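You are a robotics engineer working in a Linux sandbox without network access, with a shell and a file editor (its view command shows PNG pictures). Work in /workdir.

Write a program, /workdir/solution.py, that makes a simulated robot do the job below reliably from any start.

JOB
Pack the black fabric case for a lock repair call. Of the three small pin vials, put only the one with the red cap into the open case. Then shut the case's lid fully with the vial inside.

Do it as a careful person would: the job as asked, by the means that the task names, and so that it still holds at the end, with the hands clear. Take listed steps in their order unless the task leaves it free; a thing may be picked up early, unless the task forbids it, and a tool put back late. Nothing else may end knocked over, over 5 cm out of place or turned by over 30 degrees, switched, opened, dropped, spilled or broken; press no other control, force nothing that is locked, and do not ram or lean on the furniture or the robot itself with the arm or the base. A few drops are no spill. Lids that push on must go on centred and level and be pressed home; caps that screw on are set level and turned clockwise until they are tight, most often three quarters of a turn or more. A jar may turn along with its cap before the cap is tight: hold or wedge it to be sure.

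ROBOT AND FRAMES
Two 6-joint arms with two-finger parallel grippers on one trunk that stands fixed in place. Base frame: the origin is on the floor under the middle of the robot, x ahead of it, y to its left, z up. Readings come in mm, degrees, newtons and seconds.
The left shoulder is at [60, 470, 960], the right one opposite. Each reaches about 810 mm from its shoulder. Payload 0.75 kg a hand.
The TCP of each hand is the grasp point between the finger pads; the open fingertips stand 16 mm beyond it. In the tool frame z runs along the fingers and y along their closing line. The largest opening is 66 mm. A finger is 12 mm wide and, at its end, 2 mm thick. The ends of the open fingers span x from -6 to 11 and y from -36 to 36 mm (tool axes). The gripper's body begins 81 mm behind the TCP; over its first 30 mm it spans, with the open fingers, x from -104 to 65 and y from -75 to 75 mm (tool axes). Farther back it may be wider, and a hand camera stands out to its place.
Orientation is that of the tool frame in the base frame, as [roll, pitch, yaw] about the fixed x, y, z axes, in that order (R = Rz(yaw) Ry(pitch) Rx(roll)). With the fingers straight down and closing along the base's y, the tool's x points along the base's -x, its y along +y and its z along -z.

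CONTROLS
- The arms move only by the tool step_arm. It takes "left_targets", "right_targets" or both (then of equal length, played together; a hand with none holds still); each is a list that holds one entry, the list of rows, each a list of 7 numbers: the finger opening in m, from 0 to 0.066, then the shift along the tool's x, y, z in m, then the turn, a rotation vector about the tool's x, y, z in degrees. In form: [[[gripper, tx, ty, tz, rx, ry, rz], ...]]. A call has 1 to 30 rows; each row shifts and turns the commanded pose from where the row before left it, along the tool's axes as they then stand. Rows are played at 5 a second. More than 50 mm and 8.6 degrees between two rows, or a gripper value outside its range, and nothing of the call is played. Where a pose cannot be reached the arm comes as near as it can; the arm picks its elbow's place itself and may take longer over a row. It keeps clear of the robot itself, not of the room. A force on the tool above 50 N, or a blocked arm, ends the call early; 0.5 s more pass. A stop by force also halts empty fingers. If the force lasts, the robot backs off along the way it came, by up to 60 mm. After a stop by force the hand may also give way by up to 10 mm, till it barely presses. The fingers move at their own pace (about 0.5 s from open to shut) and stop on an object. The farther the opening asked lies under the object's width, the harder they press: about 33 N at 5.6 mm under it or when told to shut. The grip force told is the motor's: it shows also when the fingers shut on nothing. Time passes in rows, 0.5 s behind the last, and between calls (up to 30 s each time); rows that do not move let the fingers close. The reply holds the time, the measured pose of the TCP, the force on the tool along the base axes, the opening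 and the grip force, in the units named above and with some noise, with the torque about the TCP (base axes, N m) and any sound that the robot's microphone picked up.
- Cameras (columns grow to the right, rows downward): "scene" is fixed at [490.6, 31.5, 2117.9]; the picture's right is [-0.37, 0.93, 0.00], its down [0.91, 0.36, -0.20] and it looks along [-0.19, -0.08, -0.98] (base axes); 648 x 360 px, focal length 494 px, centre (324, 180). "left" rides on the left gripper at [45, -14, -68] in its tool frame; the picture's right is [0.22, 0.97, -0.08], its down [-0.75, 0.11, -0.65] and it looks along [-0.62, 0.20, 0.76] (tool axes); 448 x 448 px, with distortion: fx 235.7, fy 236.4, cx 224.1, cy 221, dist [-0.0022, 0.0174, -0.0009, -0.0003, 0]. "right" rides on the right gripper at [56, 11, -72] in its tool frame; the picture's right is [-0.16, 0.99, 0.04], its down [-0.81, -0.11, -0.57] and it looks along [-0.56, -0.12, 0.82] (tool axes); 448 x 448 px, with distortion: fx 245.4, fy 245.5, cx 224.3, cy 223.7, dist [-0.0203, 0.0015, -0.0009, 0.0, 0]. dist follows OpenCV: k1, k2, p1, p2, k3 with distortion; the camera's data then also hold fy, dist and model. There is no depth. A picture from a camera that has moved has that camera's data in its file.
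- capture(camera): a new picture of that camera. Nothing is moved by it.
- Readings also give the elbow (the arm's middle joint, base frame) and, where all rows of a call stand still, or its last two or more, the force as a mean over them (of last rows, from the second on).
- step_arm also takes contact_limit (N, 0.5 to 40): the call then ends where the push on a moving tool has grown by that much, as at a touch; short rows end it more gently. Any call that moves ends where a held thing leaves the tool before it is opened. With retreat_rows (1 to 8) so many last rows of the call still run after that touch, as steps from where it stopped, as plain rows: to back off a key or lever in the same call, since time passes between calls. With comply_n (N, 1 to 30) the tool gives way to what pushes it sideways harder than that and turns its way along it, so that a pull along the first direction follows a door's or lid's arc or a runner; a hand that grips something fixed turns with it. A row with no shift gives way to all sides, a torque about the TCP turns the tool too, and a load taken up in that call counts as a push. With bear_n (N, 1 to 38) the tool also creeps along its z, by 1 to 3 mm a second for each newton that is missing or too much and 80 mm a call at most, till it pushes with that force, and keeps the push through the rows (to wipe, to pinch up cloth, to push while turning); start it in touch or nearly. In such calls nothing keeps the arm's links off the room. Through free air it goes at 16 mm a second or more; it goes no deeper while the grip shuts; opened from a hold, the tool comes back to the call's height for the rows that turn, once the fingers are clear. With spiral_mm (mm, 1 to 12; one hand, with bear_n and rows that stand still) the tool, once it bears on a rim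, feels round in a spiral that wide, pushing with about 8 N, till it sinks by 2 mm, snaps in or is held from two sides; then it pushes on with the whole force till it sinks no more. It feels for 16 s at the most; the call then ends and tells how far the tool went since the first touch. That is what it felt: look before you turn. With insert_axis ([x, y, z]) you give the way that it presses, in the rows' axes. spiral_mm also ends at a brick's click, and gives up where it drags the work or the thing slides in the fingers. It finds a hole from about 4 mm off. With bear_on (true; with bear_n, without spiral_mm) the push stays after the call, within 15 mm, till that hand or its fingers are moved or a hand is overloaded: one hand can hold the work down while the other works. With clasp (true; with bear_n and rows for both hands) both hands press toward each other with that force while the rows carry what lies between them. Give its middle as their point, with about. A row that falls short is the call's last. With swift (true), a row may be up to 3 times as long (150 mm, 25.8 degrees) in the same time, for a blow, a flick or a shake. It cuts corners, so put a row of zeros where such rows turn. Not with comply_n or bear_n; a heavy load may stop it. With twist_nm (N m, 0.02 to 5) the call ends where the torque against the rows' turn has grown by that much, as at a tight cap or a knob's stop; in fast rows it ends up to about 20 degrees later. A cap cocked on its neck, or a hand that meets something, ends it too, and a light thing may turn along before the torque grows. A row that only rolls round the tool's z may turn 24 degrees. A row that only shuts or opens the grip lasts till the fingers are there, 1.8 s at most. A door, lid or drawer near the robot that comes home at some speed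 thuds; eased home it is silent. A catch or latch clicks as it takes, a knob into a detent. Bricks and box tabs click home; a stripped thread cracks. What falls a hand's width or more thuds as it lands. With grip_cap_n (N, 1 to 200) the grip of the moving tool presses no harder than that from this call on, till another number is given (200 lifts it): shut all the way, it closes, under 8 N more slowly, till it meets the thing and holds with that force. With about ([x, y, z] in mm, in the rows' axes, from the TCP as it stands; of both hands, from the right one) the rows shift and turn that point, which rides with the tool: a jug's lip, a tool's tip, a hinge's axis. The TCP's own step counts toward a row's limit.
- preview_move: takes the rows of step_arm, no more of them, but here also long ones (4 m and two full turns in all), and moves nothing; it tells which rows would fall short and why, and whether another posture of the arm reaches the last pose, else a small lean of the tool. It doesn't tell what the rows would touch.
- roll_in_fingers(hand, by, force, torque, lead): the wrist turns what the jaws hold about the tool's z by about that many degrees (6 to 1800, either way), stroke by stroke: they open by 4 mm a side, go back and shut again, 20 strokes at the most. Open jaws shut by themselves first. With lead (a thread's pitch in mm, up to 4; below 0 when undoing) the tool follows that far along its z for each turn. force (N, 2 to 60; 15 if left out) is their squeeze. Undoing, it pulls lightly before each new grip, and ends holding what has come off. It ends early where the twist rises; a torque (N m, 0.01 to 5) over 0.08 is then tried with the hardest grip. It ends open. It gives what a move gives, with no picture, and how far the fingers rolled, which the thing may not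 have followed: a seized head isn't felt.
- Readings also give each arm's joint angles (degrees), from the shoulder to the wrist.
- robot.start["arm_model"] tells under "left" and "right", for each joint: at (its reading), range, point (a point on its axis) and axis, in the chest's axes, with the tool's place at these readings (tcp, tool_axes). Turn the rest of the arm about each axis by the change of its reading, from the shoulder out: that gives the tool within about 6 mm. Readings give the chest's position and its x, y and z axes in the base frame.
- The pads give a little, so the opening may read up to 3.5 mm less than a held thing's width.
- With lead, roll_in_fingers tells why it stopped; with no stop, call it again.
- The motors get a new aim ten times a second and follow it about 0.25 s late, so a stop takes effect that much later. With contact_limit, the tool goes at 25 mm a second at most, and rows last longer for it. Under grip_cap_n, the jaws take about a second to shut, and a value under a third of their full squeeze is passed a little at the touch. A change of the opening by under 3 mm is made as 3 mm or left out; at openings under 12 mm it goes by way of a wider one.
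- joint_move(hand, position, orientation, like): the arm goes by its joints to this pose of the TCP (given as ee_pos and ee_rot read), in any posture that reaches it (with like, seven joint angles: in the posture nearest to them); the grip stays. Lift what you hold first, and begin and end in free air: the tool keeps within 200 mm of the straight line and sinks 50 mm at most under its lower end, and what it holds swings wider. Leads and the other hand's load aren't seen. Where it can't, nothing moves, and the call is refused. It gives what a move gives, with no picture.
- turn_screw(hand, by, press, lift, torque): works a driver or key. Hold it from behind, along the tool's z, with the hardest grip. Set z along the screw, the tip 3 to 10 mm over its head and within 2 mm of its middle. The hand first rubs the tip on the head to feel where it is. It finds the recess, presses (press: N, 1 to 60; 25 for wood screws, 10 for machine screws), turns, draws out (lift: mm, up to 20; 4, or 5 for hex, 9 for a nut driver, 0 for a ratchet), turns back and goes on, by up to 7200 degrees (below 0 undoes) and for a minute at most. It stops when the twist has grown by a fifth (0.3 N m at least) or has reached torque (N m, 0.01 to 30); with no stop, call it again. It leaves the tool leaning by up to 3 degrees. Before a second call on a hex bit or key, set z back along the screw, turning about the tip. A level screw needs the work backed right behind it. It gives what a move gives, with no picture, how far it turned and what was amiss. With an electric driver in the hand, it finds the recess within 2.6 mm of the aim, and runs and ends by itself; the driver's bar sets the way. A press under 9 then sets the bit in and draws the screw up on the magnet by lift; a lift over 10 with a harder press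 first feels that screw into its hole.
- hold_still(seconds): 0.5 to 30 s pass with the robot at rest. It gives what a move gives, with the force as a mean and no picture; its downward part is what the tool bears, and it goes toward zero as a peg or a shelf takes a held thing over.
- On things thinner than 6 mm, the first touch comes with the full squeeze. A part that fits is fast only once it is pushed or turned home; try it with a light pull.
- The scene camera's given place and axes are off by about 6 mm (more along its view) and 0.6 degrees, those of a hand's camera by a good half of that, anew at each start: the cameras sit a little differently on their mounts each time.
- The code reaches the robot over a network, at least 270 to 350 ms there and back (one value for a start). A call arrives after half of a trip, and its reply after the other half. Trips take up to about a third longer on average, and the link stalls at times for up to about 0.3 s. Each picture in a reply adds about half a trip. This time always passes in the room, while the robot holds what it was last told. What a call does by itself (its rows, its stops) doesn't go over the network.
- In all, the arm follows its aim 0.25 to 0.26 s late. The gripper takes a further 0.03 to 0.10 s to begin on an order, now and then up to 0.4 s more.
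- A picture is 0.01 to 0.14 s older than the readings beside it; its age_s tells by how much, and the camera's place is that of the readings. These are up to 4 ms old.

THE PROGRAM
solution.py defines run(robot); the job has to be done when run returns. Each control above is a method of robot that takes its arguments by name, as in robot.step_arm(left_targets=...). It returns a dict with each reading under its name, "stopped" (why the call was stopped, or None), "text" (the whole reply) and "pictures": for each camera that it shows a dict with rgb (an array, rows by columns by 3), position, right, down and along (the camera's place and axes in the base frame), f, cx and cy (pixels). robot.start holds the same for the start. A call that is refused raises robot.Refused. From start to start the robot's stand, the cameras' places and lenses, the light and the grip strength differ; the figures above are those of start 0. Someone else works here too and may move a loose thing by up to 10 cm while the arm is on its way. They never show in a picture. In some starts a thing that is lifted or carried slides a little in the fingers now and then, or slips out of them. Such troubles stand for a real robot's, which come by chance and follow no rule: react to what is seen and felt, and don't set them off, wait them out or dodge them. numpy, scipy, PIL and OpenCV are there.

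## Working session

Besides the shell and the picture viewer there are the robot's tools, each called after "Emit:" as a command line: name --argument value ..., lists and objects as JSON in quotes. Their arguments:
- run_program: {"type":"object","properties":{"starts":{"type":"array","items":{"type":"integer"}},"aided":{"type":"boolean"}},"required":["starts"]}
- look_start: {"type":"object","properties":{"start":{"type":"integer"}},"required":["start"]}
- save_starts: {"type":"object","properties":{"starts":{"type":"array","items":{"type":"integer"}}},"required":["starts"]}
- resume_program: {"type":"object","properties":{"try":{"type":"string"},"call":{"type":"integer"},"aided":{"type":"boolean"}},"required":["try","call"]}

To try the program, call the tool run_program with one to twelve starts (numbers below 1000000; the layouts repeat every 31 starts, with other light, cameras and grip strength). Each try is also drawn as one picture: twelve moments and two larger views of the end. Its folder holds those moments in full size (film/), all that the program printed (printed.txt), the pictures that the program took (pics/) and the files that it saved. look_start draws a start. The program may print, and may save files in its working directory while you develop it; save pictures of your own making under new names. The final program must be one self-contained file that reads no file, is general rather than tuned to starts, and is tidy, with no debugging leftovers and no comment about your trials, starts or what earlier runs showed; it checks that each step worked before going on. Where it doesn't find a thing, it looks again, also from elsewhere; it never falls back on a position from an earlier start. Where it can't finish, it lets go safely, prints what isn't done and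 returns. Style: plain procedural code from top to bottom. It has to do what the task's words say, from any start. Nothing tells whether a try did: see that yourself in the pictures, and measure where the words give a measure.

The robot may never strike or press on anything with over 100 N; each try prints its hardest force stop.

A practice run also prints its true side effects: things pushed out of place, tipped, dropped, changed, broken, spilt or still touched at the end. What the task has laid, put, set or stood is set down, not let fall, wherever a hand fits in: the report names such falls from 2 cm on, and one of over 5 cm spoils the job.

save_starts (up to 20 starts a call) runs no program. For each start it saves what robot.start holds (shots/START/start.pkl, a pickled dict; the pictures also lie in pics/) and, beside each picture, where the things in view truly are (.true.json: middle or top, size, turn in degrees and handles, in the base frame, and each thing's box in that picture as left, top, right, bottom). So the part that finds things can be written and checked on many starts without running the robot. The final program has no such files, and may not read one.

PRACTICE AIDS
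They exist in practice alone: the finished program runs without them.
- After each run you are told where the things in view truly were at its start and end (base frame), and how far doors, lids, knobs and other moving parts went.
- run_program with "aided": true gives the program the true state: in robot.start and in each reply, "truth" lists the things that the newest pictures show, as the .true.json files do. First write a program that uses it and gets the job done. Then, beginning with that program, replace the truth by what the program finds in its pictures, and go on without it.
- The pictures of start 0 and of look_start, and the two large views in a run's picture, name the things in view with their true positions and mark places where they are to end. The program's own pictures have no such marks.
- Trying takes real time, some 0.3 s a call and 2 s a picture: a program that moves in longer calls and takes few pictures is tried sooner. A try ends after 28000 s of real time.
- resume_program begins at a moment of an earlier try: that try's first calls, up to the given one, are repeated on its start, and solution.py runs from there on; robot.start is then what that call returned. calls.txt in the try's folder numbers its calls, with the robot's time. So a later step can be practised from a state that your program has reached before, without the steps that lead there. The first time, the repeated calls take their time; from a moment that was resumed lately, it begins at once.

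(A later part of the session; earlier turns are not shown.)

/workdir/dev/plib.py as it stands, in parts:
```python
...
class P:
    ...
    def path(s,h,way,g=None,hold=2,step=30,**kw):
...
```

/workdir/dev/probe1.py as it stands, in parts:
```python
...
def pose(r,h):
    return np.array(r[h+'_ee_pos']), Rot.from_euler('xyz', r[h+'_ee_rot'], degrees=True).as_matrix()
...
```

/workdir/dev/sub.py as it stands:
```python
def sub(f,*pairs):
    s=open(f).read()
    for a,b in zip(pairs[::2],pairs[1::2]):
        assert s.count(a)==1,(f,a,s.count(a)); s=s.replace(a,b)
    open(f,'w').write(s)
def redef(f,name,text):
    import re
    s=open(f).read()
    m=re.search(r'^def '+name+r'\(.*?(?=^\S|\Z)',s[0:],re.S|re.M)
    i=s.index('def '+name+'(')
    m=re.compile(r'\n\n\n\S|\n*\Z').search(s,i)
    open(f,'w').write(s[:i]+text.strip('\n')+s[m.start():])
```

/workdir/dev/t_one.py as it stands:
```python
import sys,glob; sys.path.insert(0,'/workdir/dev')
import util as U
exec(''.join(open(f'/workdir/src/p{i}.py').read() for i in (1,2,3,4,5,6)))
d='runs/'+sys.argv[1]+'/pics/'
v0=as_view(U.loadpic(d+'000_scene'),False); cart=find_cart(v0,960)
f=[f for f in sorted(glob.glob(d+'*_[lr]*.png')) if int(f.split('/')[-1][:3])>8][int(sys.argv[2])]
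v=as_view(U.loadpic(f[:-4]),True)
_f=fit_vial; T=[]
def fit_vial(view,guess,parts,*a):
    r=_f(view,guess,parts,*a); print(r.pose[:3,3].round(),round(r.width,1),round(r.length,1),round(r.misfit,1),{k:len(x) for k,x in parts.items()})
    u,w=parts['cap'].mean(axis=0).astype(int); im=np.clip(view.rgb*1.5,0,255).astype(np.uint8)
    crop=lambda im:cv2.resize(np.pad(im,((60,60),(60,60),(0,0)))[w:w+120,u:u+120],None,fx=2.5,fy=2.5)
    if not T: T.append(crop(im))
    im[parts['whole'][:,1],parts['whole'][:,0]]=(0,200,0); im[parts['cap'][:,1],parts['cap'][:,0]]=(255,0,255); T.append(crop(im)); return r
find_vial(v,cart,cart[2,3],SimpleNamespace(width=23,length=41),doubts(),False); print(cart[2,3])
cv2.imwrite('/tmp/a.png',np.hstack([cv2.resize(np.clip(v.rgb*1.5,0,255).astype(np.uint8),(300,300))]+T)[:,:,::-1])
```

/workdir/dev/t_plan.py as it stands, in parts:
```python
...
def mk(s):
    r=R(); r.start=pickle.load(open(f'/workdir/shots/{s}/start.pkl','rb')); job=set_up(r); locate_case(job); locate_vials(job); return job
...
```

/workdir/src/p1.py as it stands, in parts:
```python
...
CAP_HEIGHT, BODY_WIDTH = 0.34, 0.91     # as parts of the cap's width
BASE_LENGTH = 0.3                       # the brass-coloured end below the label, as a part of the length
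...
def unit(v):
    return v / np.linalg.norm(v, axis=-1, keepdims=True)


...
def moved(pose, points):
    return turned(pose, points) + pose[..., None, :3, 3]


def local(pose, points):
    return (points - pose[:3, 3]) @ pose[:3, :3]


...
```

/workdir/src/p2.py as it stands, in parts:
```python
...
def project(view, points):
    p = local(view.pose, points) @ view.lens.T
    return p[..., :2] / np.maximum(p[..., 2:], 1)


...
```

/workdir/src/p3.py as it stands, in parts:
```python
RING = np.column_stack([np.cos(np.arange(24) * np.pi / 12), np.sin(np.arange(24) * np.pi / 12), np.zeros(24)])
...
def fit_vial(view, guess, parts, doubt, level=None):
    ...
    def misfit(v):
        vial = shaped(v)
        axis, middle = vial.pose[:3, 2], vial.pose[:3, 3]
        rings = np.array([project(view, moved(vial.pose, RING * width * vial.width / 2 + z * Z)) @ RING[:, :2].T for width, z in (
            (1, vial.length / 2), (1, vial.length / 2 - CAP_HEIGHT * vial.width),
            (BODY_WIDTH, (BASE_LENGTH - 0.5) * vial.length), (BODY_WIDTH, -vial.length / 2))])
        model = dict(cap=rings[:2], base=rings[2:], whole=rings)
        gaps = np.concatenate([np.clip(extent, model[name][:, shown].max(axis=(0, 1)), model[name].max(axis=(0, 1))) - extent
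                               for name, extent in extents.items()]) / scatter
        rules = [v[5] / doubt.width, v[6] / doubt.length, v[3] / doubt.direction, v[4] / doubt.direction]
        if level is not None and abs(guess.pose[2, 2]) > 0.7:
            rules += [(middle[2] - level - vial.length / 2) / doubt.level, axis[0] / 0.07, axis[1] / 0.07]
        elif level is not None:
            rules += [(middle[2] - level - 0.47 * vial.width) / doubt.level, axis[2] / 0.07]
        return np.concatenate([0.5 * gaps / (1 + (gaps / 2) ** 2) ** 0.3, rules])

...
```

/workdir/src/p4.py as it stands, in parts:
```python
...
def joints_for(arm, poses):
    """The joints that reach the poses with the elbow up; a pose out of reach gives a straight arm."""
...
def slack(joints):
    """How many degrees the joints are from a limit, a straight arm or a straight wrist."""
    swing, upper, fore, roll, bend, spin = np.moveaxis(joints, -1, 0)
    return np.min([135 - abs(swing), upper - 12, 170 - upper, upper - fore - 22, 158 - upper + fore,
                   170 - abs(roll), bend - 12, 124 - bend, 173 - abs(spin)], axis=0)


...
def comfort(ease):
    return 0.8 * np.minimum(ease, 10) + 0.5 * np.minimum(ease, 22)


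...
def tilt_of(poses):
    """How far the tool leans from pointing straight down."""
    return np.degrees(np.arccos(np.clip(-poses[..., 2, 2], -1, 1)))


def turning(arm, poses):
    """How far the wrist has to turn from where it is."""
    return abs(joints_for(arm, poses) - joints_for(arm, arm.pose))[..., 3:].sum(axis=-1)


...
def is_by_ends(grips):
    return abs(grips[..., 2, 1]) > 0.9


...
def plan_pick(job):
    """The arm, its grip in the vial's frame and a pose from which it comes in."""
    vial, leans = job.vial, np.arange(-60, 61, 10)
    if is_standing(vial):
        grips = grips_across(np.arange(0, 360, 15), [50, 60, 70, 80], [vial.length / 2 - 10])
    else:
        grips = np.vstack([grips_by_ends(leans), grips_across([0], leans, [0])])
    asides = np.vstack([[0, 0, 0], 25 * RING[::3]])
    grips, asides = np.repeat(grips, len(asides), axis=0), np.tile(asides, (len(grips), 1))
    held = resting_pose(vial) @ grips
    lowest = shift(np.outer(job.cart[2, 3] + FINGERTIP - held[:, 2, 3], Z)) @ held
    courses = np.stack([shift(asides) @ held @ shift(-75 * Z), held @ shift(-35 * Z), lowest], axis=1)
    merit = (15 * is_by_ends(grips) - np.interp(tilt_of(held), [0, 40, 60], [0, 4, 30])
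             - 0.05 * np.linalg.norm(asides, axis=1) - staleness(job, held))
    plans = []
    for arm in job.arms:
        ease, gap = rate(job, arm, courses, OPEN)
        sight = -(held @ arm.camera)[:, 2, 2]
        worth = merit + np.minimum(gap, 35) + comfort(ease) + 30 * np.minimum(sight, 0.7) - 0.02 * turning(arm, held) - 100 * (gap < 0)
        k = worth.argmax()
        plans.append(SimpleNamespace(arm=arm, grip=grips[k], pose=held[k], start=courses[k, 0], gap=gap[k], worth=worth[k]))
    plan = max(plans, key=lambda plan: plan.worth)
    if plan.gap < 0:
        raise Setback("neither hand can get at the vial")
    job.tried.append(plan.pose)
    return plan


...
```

View /tmp/a.png

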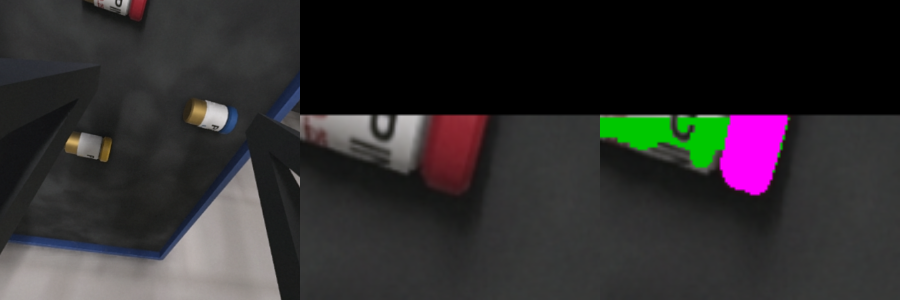

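```bash
cd /workdir && cat runs/0{18,20,22,25,31,32}_start*/dbg.txt | grep "  move " | grep -o "lag \[[^]]*\]" | awk -F'[],]' '{print $3+0}' | sort -n | uniq -c | tail -14 | paste -s | sed 's/  */ /g'; python3 - <<'EOF'
import sys; sys.path.insert(0,'dev')
from sub import *
sub('src/p3.py','''        rings = np.array([project(view, moved(vial.pose, RING * width * vial.width / 2 + z * Z)) @ RING[:, :2].T for width, z in (
            (1, vial.length / 2), (1, vial.length / 2 - CAP_HEIGHT * vial.width),
            (BODY_WIDTH, (BASE_LENGTH - 0.5) * vial.length), (BODY_WIDTH, -vial.length / 2))])
''','''        circles = np.array([RING * width * vial.width / 2 + z * Z for width, z in (
            (1, vial.length / 2), (1, vial.length / 2 - CAP_HEIGHT * vial.width),
            (BODY_WIDTH, (BASE_LENGTH - 0.5) * vial.length), (BODY_WIDTH, -vial.length / 2))])
        rings = np.clip(project(view, moved(vial.pose, circles)), 0, view.shade.shape[::-1]) @ RING[:, :2].T
''')
sub('src/p4.py','''        sight = -(held @ arm.camera)[:, 2, 2]
        worth = merit + np.minimum(gap, 35) + comfort(ease) + 30 * np.minimum(sight, 0.7) - 0.02 * turning(arm, held) - 100 * (gap < 0)
''','''        cameras = courses[:, 0] @ arm.camera
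        centred = np.sum(unit(vial.pose[:3, 3] - cameras[:, :3, 3]) * cameras[:, :3, 2], axis=1)
        sight = 30 * np.minimum(-cameras[:, 2, 2], 0.7) + 80 * np.minimum(centred, 0.9)
        worth = merit + np.minimum(gap, 35) + comfort(ease) + sight - 0.02 * turning(arm, held) - 100 * (gap < 0)
''')
EOF
python3 dev/t_one.py 032_start109 0; cat > dev/t_pick.py <<'EOF'
import sys; sys.path.insert(0,'/workdir/dev')
from t_plan import *
for s in range(31):
    job=mk(s); p=plan_pick(job); cam=p.start@p.arm.camera; q=local(cam,job.vial.pose[:3,3])
    print(f'{s}:{p.arm.side[0]} e{int(is_by_ends(p.grip))} t{tilt_of(p.start):.0f} g{p.gap:.0f} s{slack(joints_for(p.arm,p.start)):.0f} a{np.degrees(np.arctan2(-q[1],q[2])):.0f}',end=' | ')
EOF
python3 dev/t_pick.py
```

```text
 93 3	 60 4	 18 5	 15 6	 11 7	 7 8	 1 10	 3 12	 1 14	 2 15	 2 18	 1 22	 1 29	 1 36
[373. 174. 945.] 21.3 35.0 11.6 {'cap': 651, 'whole': 1901}
973.152571105187
0:l e1 t0 g33 s30 a19 | 1:l e1 t10 g36 s23 a24 | 2:l e1 t10 g50 s25 a24 | 3:l e0 t10 g35 s24 a26 | 4:l e1 t0 g48 s26 a23 | 5:l e1 t0 g46 s24 a20 | 6:l e1 t0 g38 s21 a14 | 7:l e1 t0 g40 s35 a24 | 8:l e1 t0 g40 s31 a24 | 9:l e1 t0 g38 s32 a22 | 10:l e1 t0 g40 s32 a21 | 11:l e1 t0 g33 s37 a19 | 12:l e1 t0 g37 s31 a22 | 13:l e1 t0 g40 s25 a22 | 14:l e1 t10 g54 s25 a12 | 15:l e0 t10 g36 s35 a22 | 16:l e1 t0 g36 s34 a24 | 17:l e1 t0 g36 s33 a23 | 18:r e1 t30 g39 s40 a14 | 19:l e1 t0 g38 s36 a23 | 20:l e1 t30 g39 s13 a10 | 21:l e1 t0 g37 s32 a22 | 22:l e1 t0 g41 s32 a21 | 23:l e1 t0 g34 s32 a20 | 24:l e1 t10 g35 s28 a21 | 25:l e0 t20 g47 s24 a13 | 26:l e1 t0 g35 s37 a19 | 27:l e1 t0 g41 s29 a16 | 28:l e1 t0 g38 s34 a21 | 29:l e1 t10 g35 s27 a23 | 30:l e1 t0 g36 s36 a23 | 
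```

```bash
cd /workdir && wc -l src/*.py && cat src/p1.py src/p5.py
```

```text
  159 src/p1.py
  246 src/p2.py
  124 src/p3.py
  351 src/p4.py
  115 src/p5.py
  337 src/p6.py
 1332 total
"""Put the red-capped pin vial into the black case, then shut the case's lid.

Lengths are in mm, angles in degrees, and poses are 4 x 4 matrices in the base frame.
"""
from types import SimpleNamespace

import cv2
import numpy as np
from scipy import fft, ndimage
from scipy.optimize import least_squares, minimize
from scipy.spatial.transform import Rotation

X, Y, Z = np.eye(3)
SIDES = ("left", "right")

# The cart's top: half sizes of the mat, and the blue rim round it.
MAT = (216, 325)
RIM_WIDTH, RIM_HEIGHT = 10, 12

# The case: its origin is under the tray's middle, x runs along the hinge and y toward it.
CASE = (140, 98)
CORNER, WALL, FLOOR, BRIM = 35, 8, 12, 42
HINGE = np.array([0, 98, 43])
LID, CHAMFER = 37, 10
LID_HELD, LID_LEFT = 45, 22     # the lid is gripped down to the first angle, and guided down to the second
LID_PUSHED = 55                 # below this angle a push on the lid doesn't make the case slide

# A vial: its origin is its middle and z points to the cap. Its size is measured, from these guesses.
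VIAL_WIDTH, VIAL_LENGTH = 23, 41
CAP_HEIGHT, BODY_WIDTH = 0.34, 0.91     # as parts of the cap's width
BASE_LENGTH = 0.3                       # the brass-coloured end below the label, as a part of the length
RED, BRASS = (-0.6, 0.34), (0.42, 0.95)  # hues: 0 is red and 1 is yellow

# The hand, in the tool frame: the ends of the fingers, and where their pads hold a vial.
OPEN, FINGERTIP = 66, 16
TIP_EDGES = (0, 10)
PINCH = np.array([4.5, 0, 6])


class Setback(Exception):
    """A step did not work; the text says what was seen or felt."""


# ---------------------------------------------------------------- geometry

def unit(v):
    return v / np.linalg.norm(v, axis=-1, keepdims=True)


def heading(v):
    return np.degrees(np.arctan2(v[1], v[0]))


def distance(a, b):
    """The distance between two places as seen from above."""
    return np.linalg.norm((a - b)[:2])


def shift(*offset):
    offset = np.asarray(offset[0] if len(offset) == 1 else offset, float)
    pose = np.tile(np.eye(4), offset.shape[:-1] + (1, 1))
    pose[..., :3, 3] = offset
    return pose


def turn(axis, degrees=1.0):
    vector = np.multiply.outer(degrees, axis)
    pose = shift(np.zeros(vector.shape))
    pose[..., :3, :3] = Rotation.from_rotvec(vector.reshape(-1, 3), degrees=True).as_matrix().reshape(vector.shape + (3,))
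    return pose


def pointing(origin, z, x_hint):
    """The pose at origin with its z along z and its x as near to x_hint as can be."""
    pose = shift(origin)
    y = unit(np.cross(z, x_hint))
    pose[:3, :3] = np.column_stack([np.cross(y, unit(z)), y, unit(z)])
    return pose


def turned(pose, vectors):
    return vectors @ np.swapaxes(pose[..., :3, :3], -1, -2)


def moved(pose, points):
    return turned(pose, points) + pose[..., None, :3, 3]


def local(pose, points):
    return (points - pose[:3, 3]) @ pose[:3, :3]


def step_between(a, b):
    """The shift and the rotation vector that lead from pose a to pose b, in a's axes."""
    step = np.linalg.inv(a) @ b
    return step[:3, 3], Rotation.from_matrix(step[:3, :3]).as_rotvec(degrees=True)


def lid_pose(case_pose, angle):
    """The lid's frame: its origin is the middle of its opening and z leads out through its top."""
    return case_pose @ shift(HINGE) @ turn(X, -np.asarray(angle, float)) @ shift(0, -CASE[1], 0)


def outline(half, corner, inset, z, spacing=8):
    """Points along a rounded rectangle drawn in by inset, and the directions in which it runs."""
    radius, corners = max(corner - inset, 0.5), []
    for k, signs in enumerate(((1, 1), (-1, 1), (-1, -1), (1, -1))):
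        arc = np.radians(90 * k + np.linspace(0, 90, 7))
        corners.append(np.multiply(signs, np.subtract(half, inset + radius)) + radius * np.column_stack([np.cos(arc), np.sin(arc)]))
    points, along = spread(np.vstack(corners), spacing)
    return np.column_stack([points, np.full(len(points), z)]), np.column_stack([along, np.zeros(len(along))])


def spread(corners, spacing):
    """Evenly spaced points round a closed polygon, and the directions of its sides there."""
    sides = np.roll(corners, -1, axis=0) - corners
    lengths = np.linalg.norm(sides, axis=1)
    ends = np.cumsum(lengths)
    at = np.arange(spacing / 2, ends[-1], spacing)
    k = np.searchsorted(ends, at)
    along = sides[k] / lengths[k, None]
    return corners[k] + along * (at - ends[k] + lengths[k])[:, None], along


def solid(a, b):
    """Signed distance to the region where both of two signed distances are negative."""
    return np.hypot(np.maximum(a, 0), np.maximum(b, 0)) + np.minimum(np.maximum(a, b), 0)


def outside(points, half, corner=0):
    """How far the points lie outside a rounded rectangle, seen from above."""
    return solid(abs(points[..., 0]) - half[0] + corner, abs(points[..., 1]) - half[1] + corner) - corner


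def tray_distance(case, points):
    """Distance to the tray's wall."""
    p = local(case.pose, points)
    return solid(abs(outside(p, CASE, CORNER) + WALL / 2) - WALL / 2, p[..., 2] - BRIM)


def lid_distance(case, points):
    p = local(lid_pose(case.pose, case.lid), points)
    edge = outside(p, CASE, CORNER)
    wall = solid(abs(edge + WALL / 2) - WALL / 2, abs(p[..., 2] - (LID - CHAMFER) / 2) - (LID - CHAMFER) / 2)
    return np.minimum(wall, solid(edge + CHAMFER / 2, abs(p[..., 2] - LID + CHAMFER / 2) - CHAMFER / 2))


def climb(score, start, steps):
    """The nearby maximum of score: its value and its place."""
    start = np.asarray(start, float)
    best = minimize(lambda u: -score(start + u * steps), np.zeros(len(start)), method="Nelder-Mead",
                    options=dict(initial_simplex=np.eye(len(start) + 1, len(start), -1), xatol=0.05, fatol=1e-3))
    return -best.fun, start + best.x * steps


def best_of(maxima):
    return max(maxima, key=lambda found: found[0])


# ---------------------------------------------------------------- moving

def read(job, reply):
    """Take over the readings of a reply, and listen for the lid's catch."""
    for arm in job.arms:
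        if arm.side + "_ee_pos" in reply:
            arm.pose = shift(reply[arm.side + "_ee_pos"])
            arm.pose[:3, :3] = Rotation.from_euler("xyz", reply[arm.side + "_ee_rot"], degrees=True).as_matrix()
            arm.width = reply[arm.side + "_grip_width"]
    job.clicked |= any("click" in line for line in reply["text"].splitlines() if line.startswith("heard"))
    return reply


def look(job, arm=None):
    """A new view from the arm's camera, or else from the scene camera."""
    camera = "scene" if arm is None else arm.side
    view = as_view(read(job, job.robot.capture(camera=camera))["pictures"][camera], by_hand=arm is not None)
    if view.by_hand:
        view.pose = shift(arm.pose[:3, :3] @ arm.camera_offset) @ view.pose
    return view


def lag_of(arm):
    """How far the tool is from its aim; a degree counts as 4 mm."""
    offset, twist = step_between(arm.aim, arm.pose)
    return max(np.linalg.norm(offset), 4 * np.linalg.norm(twist))


def play(job, arm, aims, **options):
    """One call that leads the arm through the aims; checks that it ran to its end and that no vial was lost."""
    steps = map(step_between, [arm.aim] + aims, aims)
    rows = [[arm.opening / 1000, *(offset / 1000).tolist(), *twist.tolist()] for offset, twist in steps]
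    lag = lag_of(arm)
    reply = read(job, job.robot.step_arm(**{arm.side + "_targets": [rows]}, **options))
    trouble = reply["stopped"] or ("out of reach" in reply["text"] and "cannot reach its aim")
    arm.aim = arm.pose if trouble else aims[-1]
    if not options and lag_of(arm) > max(50, lag + 5):
        trouble = "is held back"
    if job.holder is not None and job.holder.width < 10:
        job.holder = None
        raise Setback("the vial slipped out of the fingers")
    if trouble:
        raise Setback(f"the {arm.side} arm {trouble}")


def move(job, arm, poses, pace=25):
    """Lead the arm's aim through the poses, at most pace mm a row."""
    aims = [arm.aim]
    for pose in poses:
        start, (offset, twist) = aims[-1], step_between(aims[-1], pose)
        count = int(max(np.linalg.norm(offset) / pace, np.linalg.norm(twist) / 7)) + 1
        aims += [start @ shift(offset * k / count) @ turn(twist * k / count) for k in range(1, count + 1)]
    aims += [aims[-1]] * 2
    for first in range(1, len(aims), 30):
        play(job, arm, aims[first:first + 30])


def travel(job, arm, goal):
    move(job, arm, way_to(job, arm, goal)[1:], pace=35)


def settle(job, arm, goal, within=2.5):
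    """Bring the measured pose to goal, which is near: the soft joints come to rest off their aim."""
    for _ in range(6):
        error = goal[:3, 3] - arm.pose[:3, 3]
        twist = step_between(arm.pose, goal)[1]
        twist *= np.linalg.norm(twist) > 3
        if np.linalg.norm(error) < within and not twist.any():
            return
        move(job, arm, [shift(error) @ arm.aim @ turn(twist)], pace=10)


def set_fingers(job, arm, opening):
    arm.opening = opening
    move(job, arm, [arm.aim])


def bear_down(job, arm, force, lowest):
    """Creep straight down until the tool rests on something with that force, which has to be above lowest."""
    for _ in range(15):
        height = arm.pose[2, 3]
        play(job, arm, [arm.aim] * 10, bear_n=force, insert_axis=(-arm.pose[2, :3]).tolist())
        arm.aim = shift((arm.pose[2, 3] - arm.aim[2, 3]) * Z) @ arm.aim
        if height - arm.pose[2, 3] < 1.5:
            return
        if arm.pose[2, 3] < lowest:
            break
    raise Setback(f"the {arm.side} hand came to no rest on its way down")


def is_parked(arm):
    return np.linalg.norm((arm.pose - arm.home)[:3, 3]) < 40


def park(job, arm):
    if not is_parked(arm):
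        travel(job, arm, arm.home)


def draw_back(job, arm):
    """Open an empty hand and take it out of the way; a hand that holds the vial stays over the cart."""
    if is_parked(arm):
        return
    if lag_of(arm) > 30:
        move(job, arm, [shift(12 * Z) @ arm.pose], pace=12)
    if arm is not job.holder:
        set_fingers(job, arm, OPEN)
    steps = np.outer([20, 40, 60], Z)
    courses = np.array([arm.aim @ shift(-steps), shift(steps) @ arm.aim])
    ease, gap = rate(job, arm, courses, arm.opening)
    if clearance(job, arm, joints_for(arm, arm.pose), arm.opening) < 45 and ease.max() > 0:
        move(job, arm, courses[(gap + [5, 0]).argmax()], pace=12)
    if arm is not job.holder:
        park(job, arm)
```

```bash
cd /workdir && cat src/p6.py
```

```text
# ---------------------------------------------------------------- the job

def set_up(robot):
    chest = pointing(robot.start["chest position"], *np.array(robot.start["chest axes"], float)[[2, 0]])
    job = SimpleNamespace(robot=robot, arms=[], holder=None, rested=True, clicked=False, cart=None, case=None, vial=None,
                          others=[], tried=[], size=SimpleNamespace(width=VIAL_WIDTH, length=VIAL_LENGTH))
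    for side in SIDES:
        model = robot.start["arm_model"][side]
        shoulder, elbow, wrist, tool = moved(chest, np.array([model["point"][k] for k in (1, 3, 5)] + [model["tcp"]]))
        upper, fore, hand = np.linalg.norm([elbow - shoulder, wrist - elbow, tool - wrist], axis=1)
        job.arms.append(SimpleNamespace(side=side, shoulder=shoulder, upper=upper, fore=fore, hand=hand, opening=OPEN))
    read(job, robot.start)
    for arm in job.arms:
        arm.home = arm.aim = arm.pose
        arm.camera = np.linalg.inv(arm.pose) @ as_view(robot.start["pictures"][arm.side], by_hand=True).pose
        arm.camera_offset = np.zeros(3)
    return job


def calibrate(job):
    """Find how the hands' cameras sit, from pictures of the open fingers held up against the bright room."""
    for arm in job.arms:
        move(job, arm, [arm_frames(arm, joints_for(arm, arm.home) + [0, 0, 20, 0, -35, 0])[2]])
        view = look(job, arm)
        view.pose = arm.camera
        arm.camera_offset = camera_offset(view)
        move(job, arm, [arm.home])


def search(job, find, name):
    """What find makes of the scene camera's view, or else of the views of the hands, held high."""
    for _ in range(2):
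        view = look(job)
        found = find(view)
        if found is not None:
            return found
    middle = shift(on_level(view, view.lens[:2, 2], job.arms[0].shoulder[2])) if job.cart is None else job.cart
    for arm in job.arms:
        for lookout in plan_lookouts(job, arm, moved(middle, np.outer([220, 0, -220], Y) * np.sign(arm.shoulder[1]))):
            travel(job, arm, lookout)
            found = find(look(job, arm))
            if found is not None:
                break
        park(job, arm)
        if found is not None:
            return found
    raise Setback(f"no camera shows {name}")


def locate_case(job):
    if job.cart is None:
        job.cart = search(job, lambda view: find_cart(view, job.arms[0].shoulder[2]), "the cart")
    job.case = search(job, lambda view: find_case(view, job.cart, job.case), "the case")


def locate_vials(job):
    view = look(job)
    job.others = np.array([on_level(view, patch.mean(axis=0), job.cart[2, 3] + 15) for patch in vial_patches(view, job.cart)])
    job.vial = search(job, lambda view: find_vial(view, job.cart, job.cart[2, 3], job.size, doubts()), "the red-capped vial")
    job.others = np.array([place for place in job.others if distance(place, job.vial.pose[:3, 3]) > 30])


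def vial_is_in_case(job):
    return outside(local(job.case.pose, job.vial.pose[:3, 3]), CASE, CORNER) < -WALL


def check_case_unmoved(job):
    case = find_case(look(job), job.cart, job.case)
    if case is not None and distance(case.pose[:3, 3], job.case.pose[:3, 3]) > 15:
        job.case.pose = case.pose
        raise Setback("the case is no longer where it was")


def sight_vial(job, arm, level, doubt, near=None):
    vial = find_vial(look(job, arm), job.cart, level, job.size, doubt, is_standing(job.vial))
    if vial is None:
        raise Setback("the hand's camera doesn't show the vial")
    if near is not None and not lies_like(vial, near, 20):
        raise Setback("the vial is no longer where it was")
    return vial


def lies_like(vial, other, within):
    return distance(vial.pose[:3, 3], other.pose[:3, 3]) < within and vial.pose[:3, 2] @ other.pose[:3, 2] > 0.9


def close_on_vial(job, arm, vial, grip):
    """Grip the vial; gives the ratio of its size as felt to its size as seen."""
    expected = vial.length if is_by_ends(grip) else BODY_WIDTH * vial.width
    set_fingers(job, arm, 0)
    if abs(arm.width - expected) > 7:
        raise Setback(f"the {arm.side} hand missed the vial")
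    job.holder, job.grip, job.rested = arm, grip, False
    return np.clip(arm.width / expected, 0.95, 1.1)


def reach_for_vial(job, level):
    """Bring a hand over the vial; gives the plan and the vial as that hand sees it."""
    for _ in range(3):
        plan = plan_pick(job)
        park(job, other_arm(job, plan.arm))
        set_fingers(job, plan.arm, OPEN)
        travel(job, plan.arm, plan.start)
        vial = sight_vial(job, plan.arm, level, doubts())
        if lies_like(vial, job.vial, 40):
            return plan, vial
        job.vial = vial
    raise Setback("the vial is no longer where it was")


def feel_level(job, arm, vial):
    """Lower the open fingers beside the vial; gives the height of what they come to rest on."""
    bottom = vial.pose[2, 3] - (vial.length if is_standing(vial) else vial.width) / 2
    bear_down(job, arm, 3, bottom + FINGERTIP - 25)
    level = moved(arm.pose, np.array([[x, 0, FINGERTIP] for x in TIP_EDGES]))[:, 2].min() - 1
    if level > bottom + 18:
        raise Setback("a finger came down on something above the mat")
    return level


def pick(job):
    level = job.cart[2, 3] + FLOOR * vial_is_in_case(job)
    plan, vial = reach_for_vial(job, level)
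    arm, to_grasp = plan.arm, shift(-job.vial.pose[:3, 3]) @ plan.pose
    settle(job, arm, shift(vial.pose[:3, 3]) @ to_grasp @ shift(-38 * Z), within=4)
    vial = sight_vial(job, arm, level, doubts(), near=vial)
    for tries_left in (2, 1, 0):
        settle(job, arm, shift(vial.pose[:3, 3] + (10 + 5 * tries_left) * Z) @ to_grasp, within=3 + tries_left)
        level = feel_level(job, arm, vial)
        vial = sight_vial(job, arm, level, doubts(level=1.5), near=vial)
        if not tries_left or is_standing(vial) or distance(vial.pose[:3, 3] + to_grasp[:3, 3], arm.pose[:3, 3]) < 4.5:
            break
        move(job, arm, [shift(20 * Z) @ arm.aim])
    if is_standing(vial):
        for _ in range(2):
            settle(job, arm, shift(vial.pose[:3, 3] + 1.5 * Z) @ to_grasp, within=3)
            vial = sight_vial(job, arm, level, doubts(level=1.5), near=vial)
    scale = close_on_vial(job, arm, vial, plan.grip)
    vial.width *= scale
    vial.length *= 1 if is_standing(vial) else scale
    job.vial = job.size = vial
    move(job, arm, [shift(15 * Z) @ arm.aim, shift((plan.start - plan.pose)[:3, 3]) @ arm.aim], pace=12)


def sight_held_vial(job, taker, guess):
    vial = find_held_vial(look(job, taker), guess)
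    if vial is None:
        raise Setback("the other hand's camera doesn't show the vial")
    return vial


def meet_halfway(job, giver, taker, vial, grip):
    """The arms disagree on where the vial is: the giver makes up its share, as far as both have reach to spare."""
    error = (sight_held_vial(job, taker, vial).pose - vial.pose)[:3, 3]
    shares = np.linspace(0, 1, 5)
    ease = np.minimum(slack(joints_for(giver, shift(np.outer(-shares, error)) @ giver.aim)),
                      slack(joints_for(taker, shift(np.outer(1 - shares, error)) @ vial.pose @ grip)))
    share = shares[(np.minimum(ease, 15) - abs(shares - 0.5)).argmax()]
    vial.pose = shift((1 - share) * error) @ vial.pose
    move(job, giver, [shift(-share * error) @ giver.aim], pace=12)
    move(job, taker, [shift((1 - share) * error) @ taker.aim], pace=12)


def hand_over(job):
    """Pass the vial to the other hand, where the raised lid keeps the first out of the tray."""
    giver = job.holder
    taker = other_arm(job, giver)
    plan = plan_hand_over(job, giver, taker)
    travel(job, giver, plan.offer)
    vial = SimpleNamespace(pose=giver.pose @ np.linalg.inv(job.grip), width=job.vial.width, length=job.vial.length)
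    set_fingers(job, taker, OPEN)
    travel(job, taker, vial.pose @ plan.grip @ shift(-85 * Z))
    meet_halfway(job, giver, taker, vial, plan.grip)
    for back in (50, 20, 0, 0):
        seen = sight_held_vial(job, taker, vial)
        vial.pose = shift((seen.pose - vial.pose)[:3, 3]) @ vial.pose
        settle(job, taker, vial.pose @ plan.grip @ shift(-back * Z), within=3)
    close_on_vial(job, taker, vial, plan.grip)
    set_fingers(job, giver, OPEN)
    move(job, giver, [giver.aim @ shift(-70 * Z)], pace=12)
    park(job, giver)


def set_down(job, plan):
    arm = job.holder
    job.tried.append(plan.pose)
    travel(job, arm, shift(75 * Z) @ plan.pose)
    check_case_unmoved(job)
    settle(job, arm, shift(50 * Z) @ plan.pose, within=8)
    bear_down(job, arm, 3, plan.pose[2, 3] - 50)
    move(job, arm, [shift(5 * Z) @ arm.aim])
    job.holder, job.rested = None, True
    set_fingers(job, arm, min(arm.width + 16, OPEN))
    move(job, arm, [shift(75 * Z) @ arm.aim], pace=12)
    park(job, arm)


def check_packed(job):
    locate_case(job)
    locate_vials(job)
    if not vial_is_in_case(job):
        raise Setback("the vial is not in the case")


def pack_vial(job):
    """Rest the vial in the tray; one that has fallen is picked up and set down anew."""
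    if job.holder is None:
        locate_case(job)
        locate_vials(job)
        if vial_is_in_case(job) and job.rested:
            return
        pick(job)
    plan = plan_set_down(job, job.holder, tray_spots(job))
    if plan is None or plan.gap < 25:
        hand_over(job)
        plan = plan_set_down(job, job.holder, tray_spots(job))
    if plan is None:
        raise Setback("the hand cannot get into the case")
    set_down(job, plan)
    check_packed(job)


def sight_lid(job, arm, guess):
    lid = find_lid(look(job, arm), guess)
    if lid is None:
        raise Setback("the hand's camera doesn't show the lid")
    return lid


def undo_drag(job, place, angle):
    """The shift of the hand on the lid that brings the case back toward its place, if it has been dragged."""
    pose = follow_tray(look(job), SimpleNamespace(pose=shift(place - job.case.pose[:3, 3]) @ job.case.pose, lid=angle))
    if pose is None:
        return np.eye(4)
    job.case.pose, drag = pose, distance(pose[:3, 3], place)
    return shift((place - pose[:3, 3]) * np.clip(drag - 6, 0, 20) / max(drag, 1))


def swing_lid(job):
    """Grip the lid by one end, so that the light case cannot slide away, and ease it down."""
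    plan = plan_lid_grip(job)
    arm, lid = plan.arm, lid_pose(job.case.pose, job.case.lid)
    expected = lid @ plan.grip
    set_fingers(job, arm, OPEN)
    travel(job, arm, plan.start)
    check_case_unmoved(job)
    for back in (55, 45):
        lid = sight_lid(job, arm, lid)
        settle(job, arm, lid @ plan.grip @ shift(-back * Z), within=3)
    settle(job, arm, lid @ plan.grip, within=4)
    set_fingers(job, arm, 0)
    if abs(arm.width - LID) > 8:
        raise Setback("the fingers missed the lid")
    offset, twist = shift((arm.aim - expected)[:3, 3]), turn(step_between(expected, arm.aim)[1])
    gripped, guided = (offset @ poses @ twist for poses in lid_course(job.case, plan.grip))
    place, angles = job.case.pose[:3, 3], held_angles(job.case)
    job.clicked, job.case.lid = False, LID_HELD
    for k in (2, 4, 6, 8):
        move(job, arm, gripped[k - 1:k + 1], pace=6)
        correction = undo_drag(job, place, angles[k])
        gripped, guided = correction @ gripped, correction @ guided
    move(job, arm, gripped[-1:], pace=6)
    set_fingers(job, arm, OPEN)
    move(job, arm, guided, pace=5)
    park(job, arm)


def press_lid(job):
    """Push the lid down along its arc, then press ever harder till the catch clicks."""
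    plan = plan_press(job)
    arm, start = plan.arm, plan.course[0]
    set_fingers(job, arm, 0)
    travel(job, arm, start)
    check_case_unmoved(job)
    settle(job, arm, start, within=8)
    move(job, arm, shift((arm.aim - start)[:3, 3]) @ plan.course, pace=8)
    for force in (4, 15, 26, 38) if tilt_of(start) < 55 else (4, 15):
        bear_down(job, arm, force, job.cart[2, 3] + HINGE[2] + LID - 25)
        if job.clicked:
            break
    move(job, arm, [shift(70 * Z) @ arm.aim], pace=12)
    job.case.lid = 0
    park(job, arm)


def shut_lid(job):
    locate_case(job)
    if job.case.lid > LID_PUSHED:
        swing_lid(job)
        locate_case(job)
    if job.case.lid > LID_PUSHED:
        raise Setback("the lid still stands open")
    if not job.clicked:
        press_lid(job)
    if not job.clicked:
        raise Setback("the lid's catch has not clicked")


def put_back(job):
    """Rest a vial that cannot be packed on a free part of the mat."""
    if job.holder is not None:
        spots = moved(job.cart, grid([-130, -60, 10], np.arange(-240, 241, 60), [0]))
        plan = plan_set_down(job, job.holder, spots[outside(local(job.case.pose, spots), CASE) > 40])
        if plan is None:
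            raise Setback("there is no free place for the vial")
        set_down(job, plan)


def persist(job, step, tries):
    """Run the step until it works, drawing the hands back after each setback; tells whether it did."""
    for _ in range(tries):
        try:
            step(job)
            return True
        except (Setback, job.robot.Refused) as trouble:
            print(f"Setback: {trouble}.")
        for arm in sorted(job.arms, key=lambda arm: arm is job.holder):
            try:
                draw_back(job, arm)
            except (Setback, job.robot.Refused) as trouble:
                print(f"Setback while drawing back: {trouble}.")
    return False


def run(robot):
    job = set_up(robot)
    persist(job, calibrate, 2)
    if not persist(job, pack_vial, 8):
        if not persist(job, put_back, 3) or not persist(job, check_packed, 1):
            print("Not done: the red-capped vial is not in the case, and the lid is still open.")
            return
        if not job.rested:
            print("Not done: the vial fell into the case and could not be set down anew.")
    if persist(job, shut_lid, 5):
        print("The red-capped vial is in the case, and the lid has clicked shut.")
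    else:
        print("Not done: the red-capped vial is in the case, but the lid has not clicked shut.")
```

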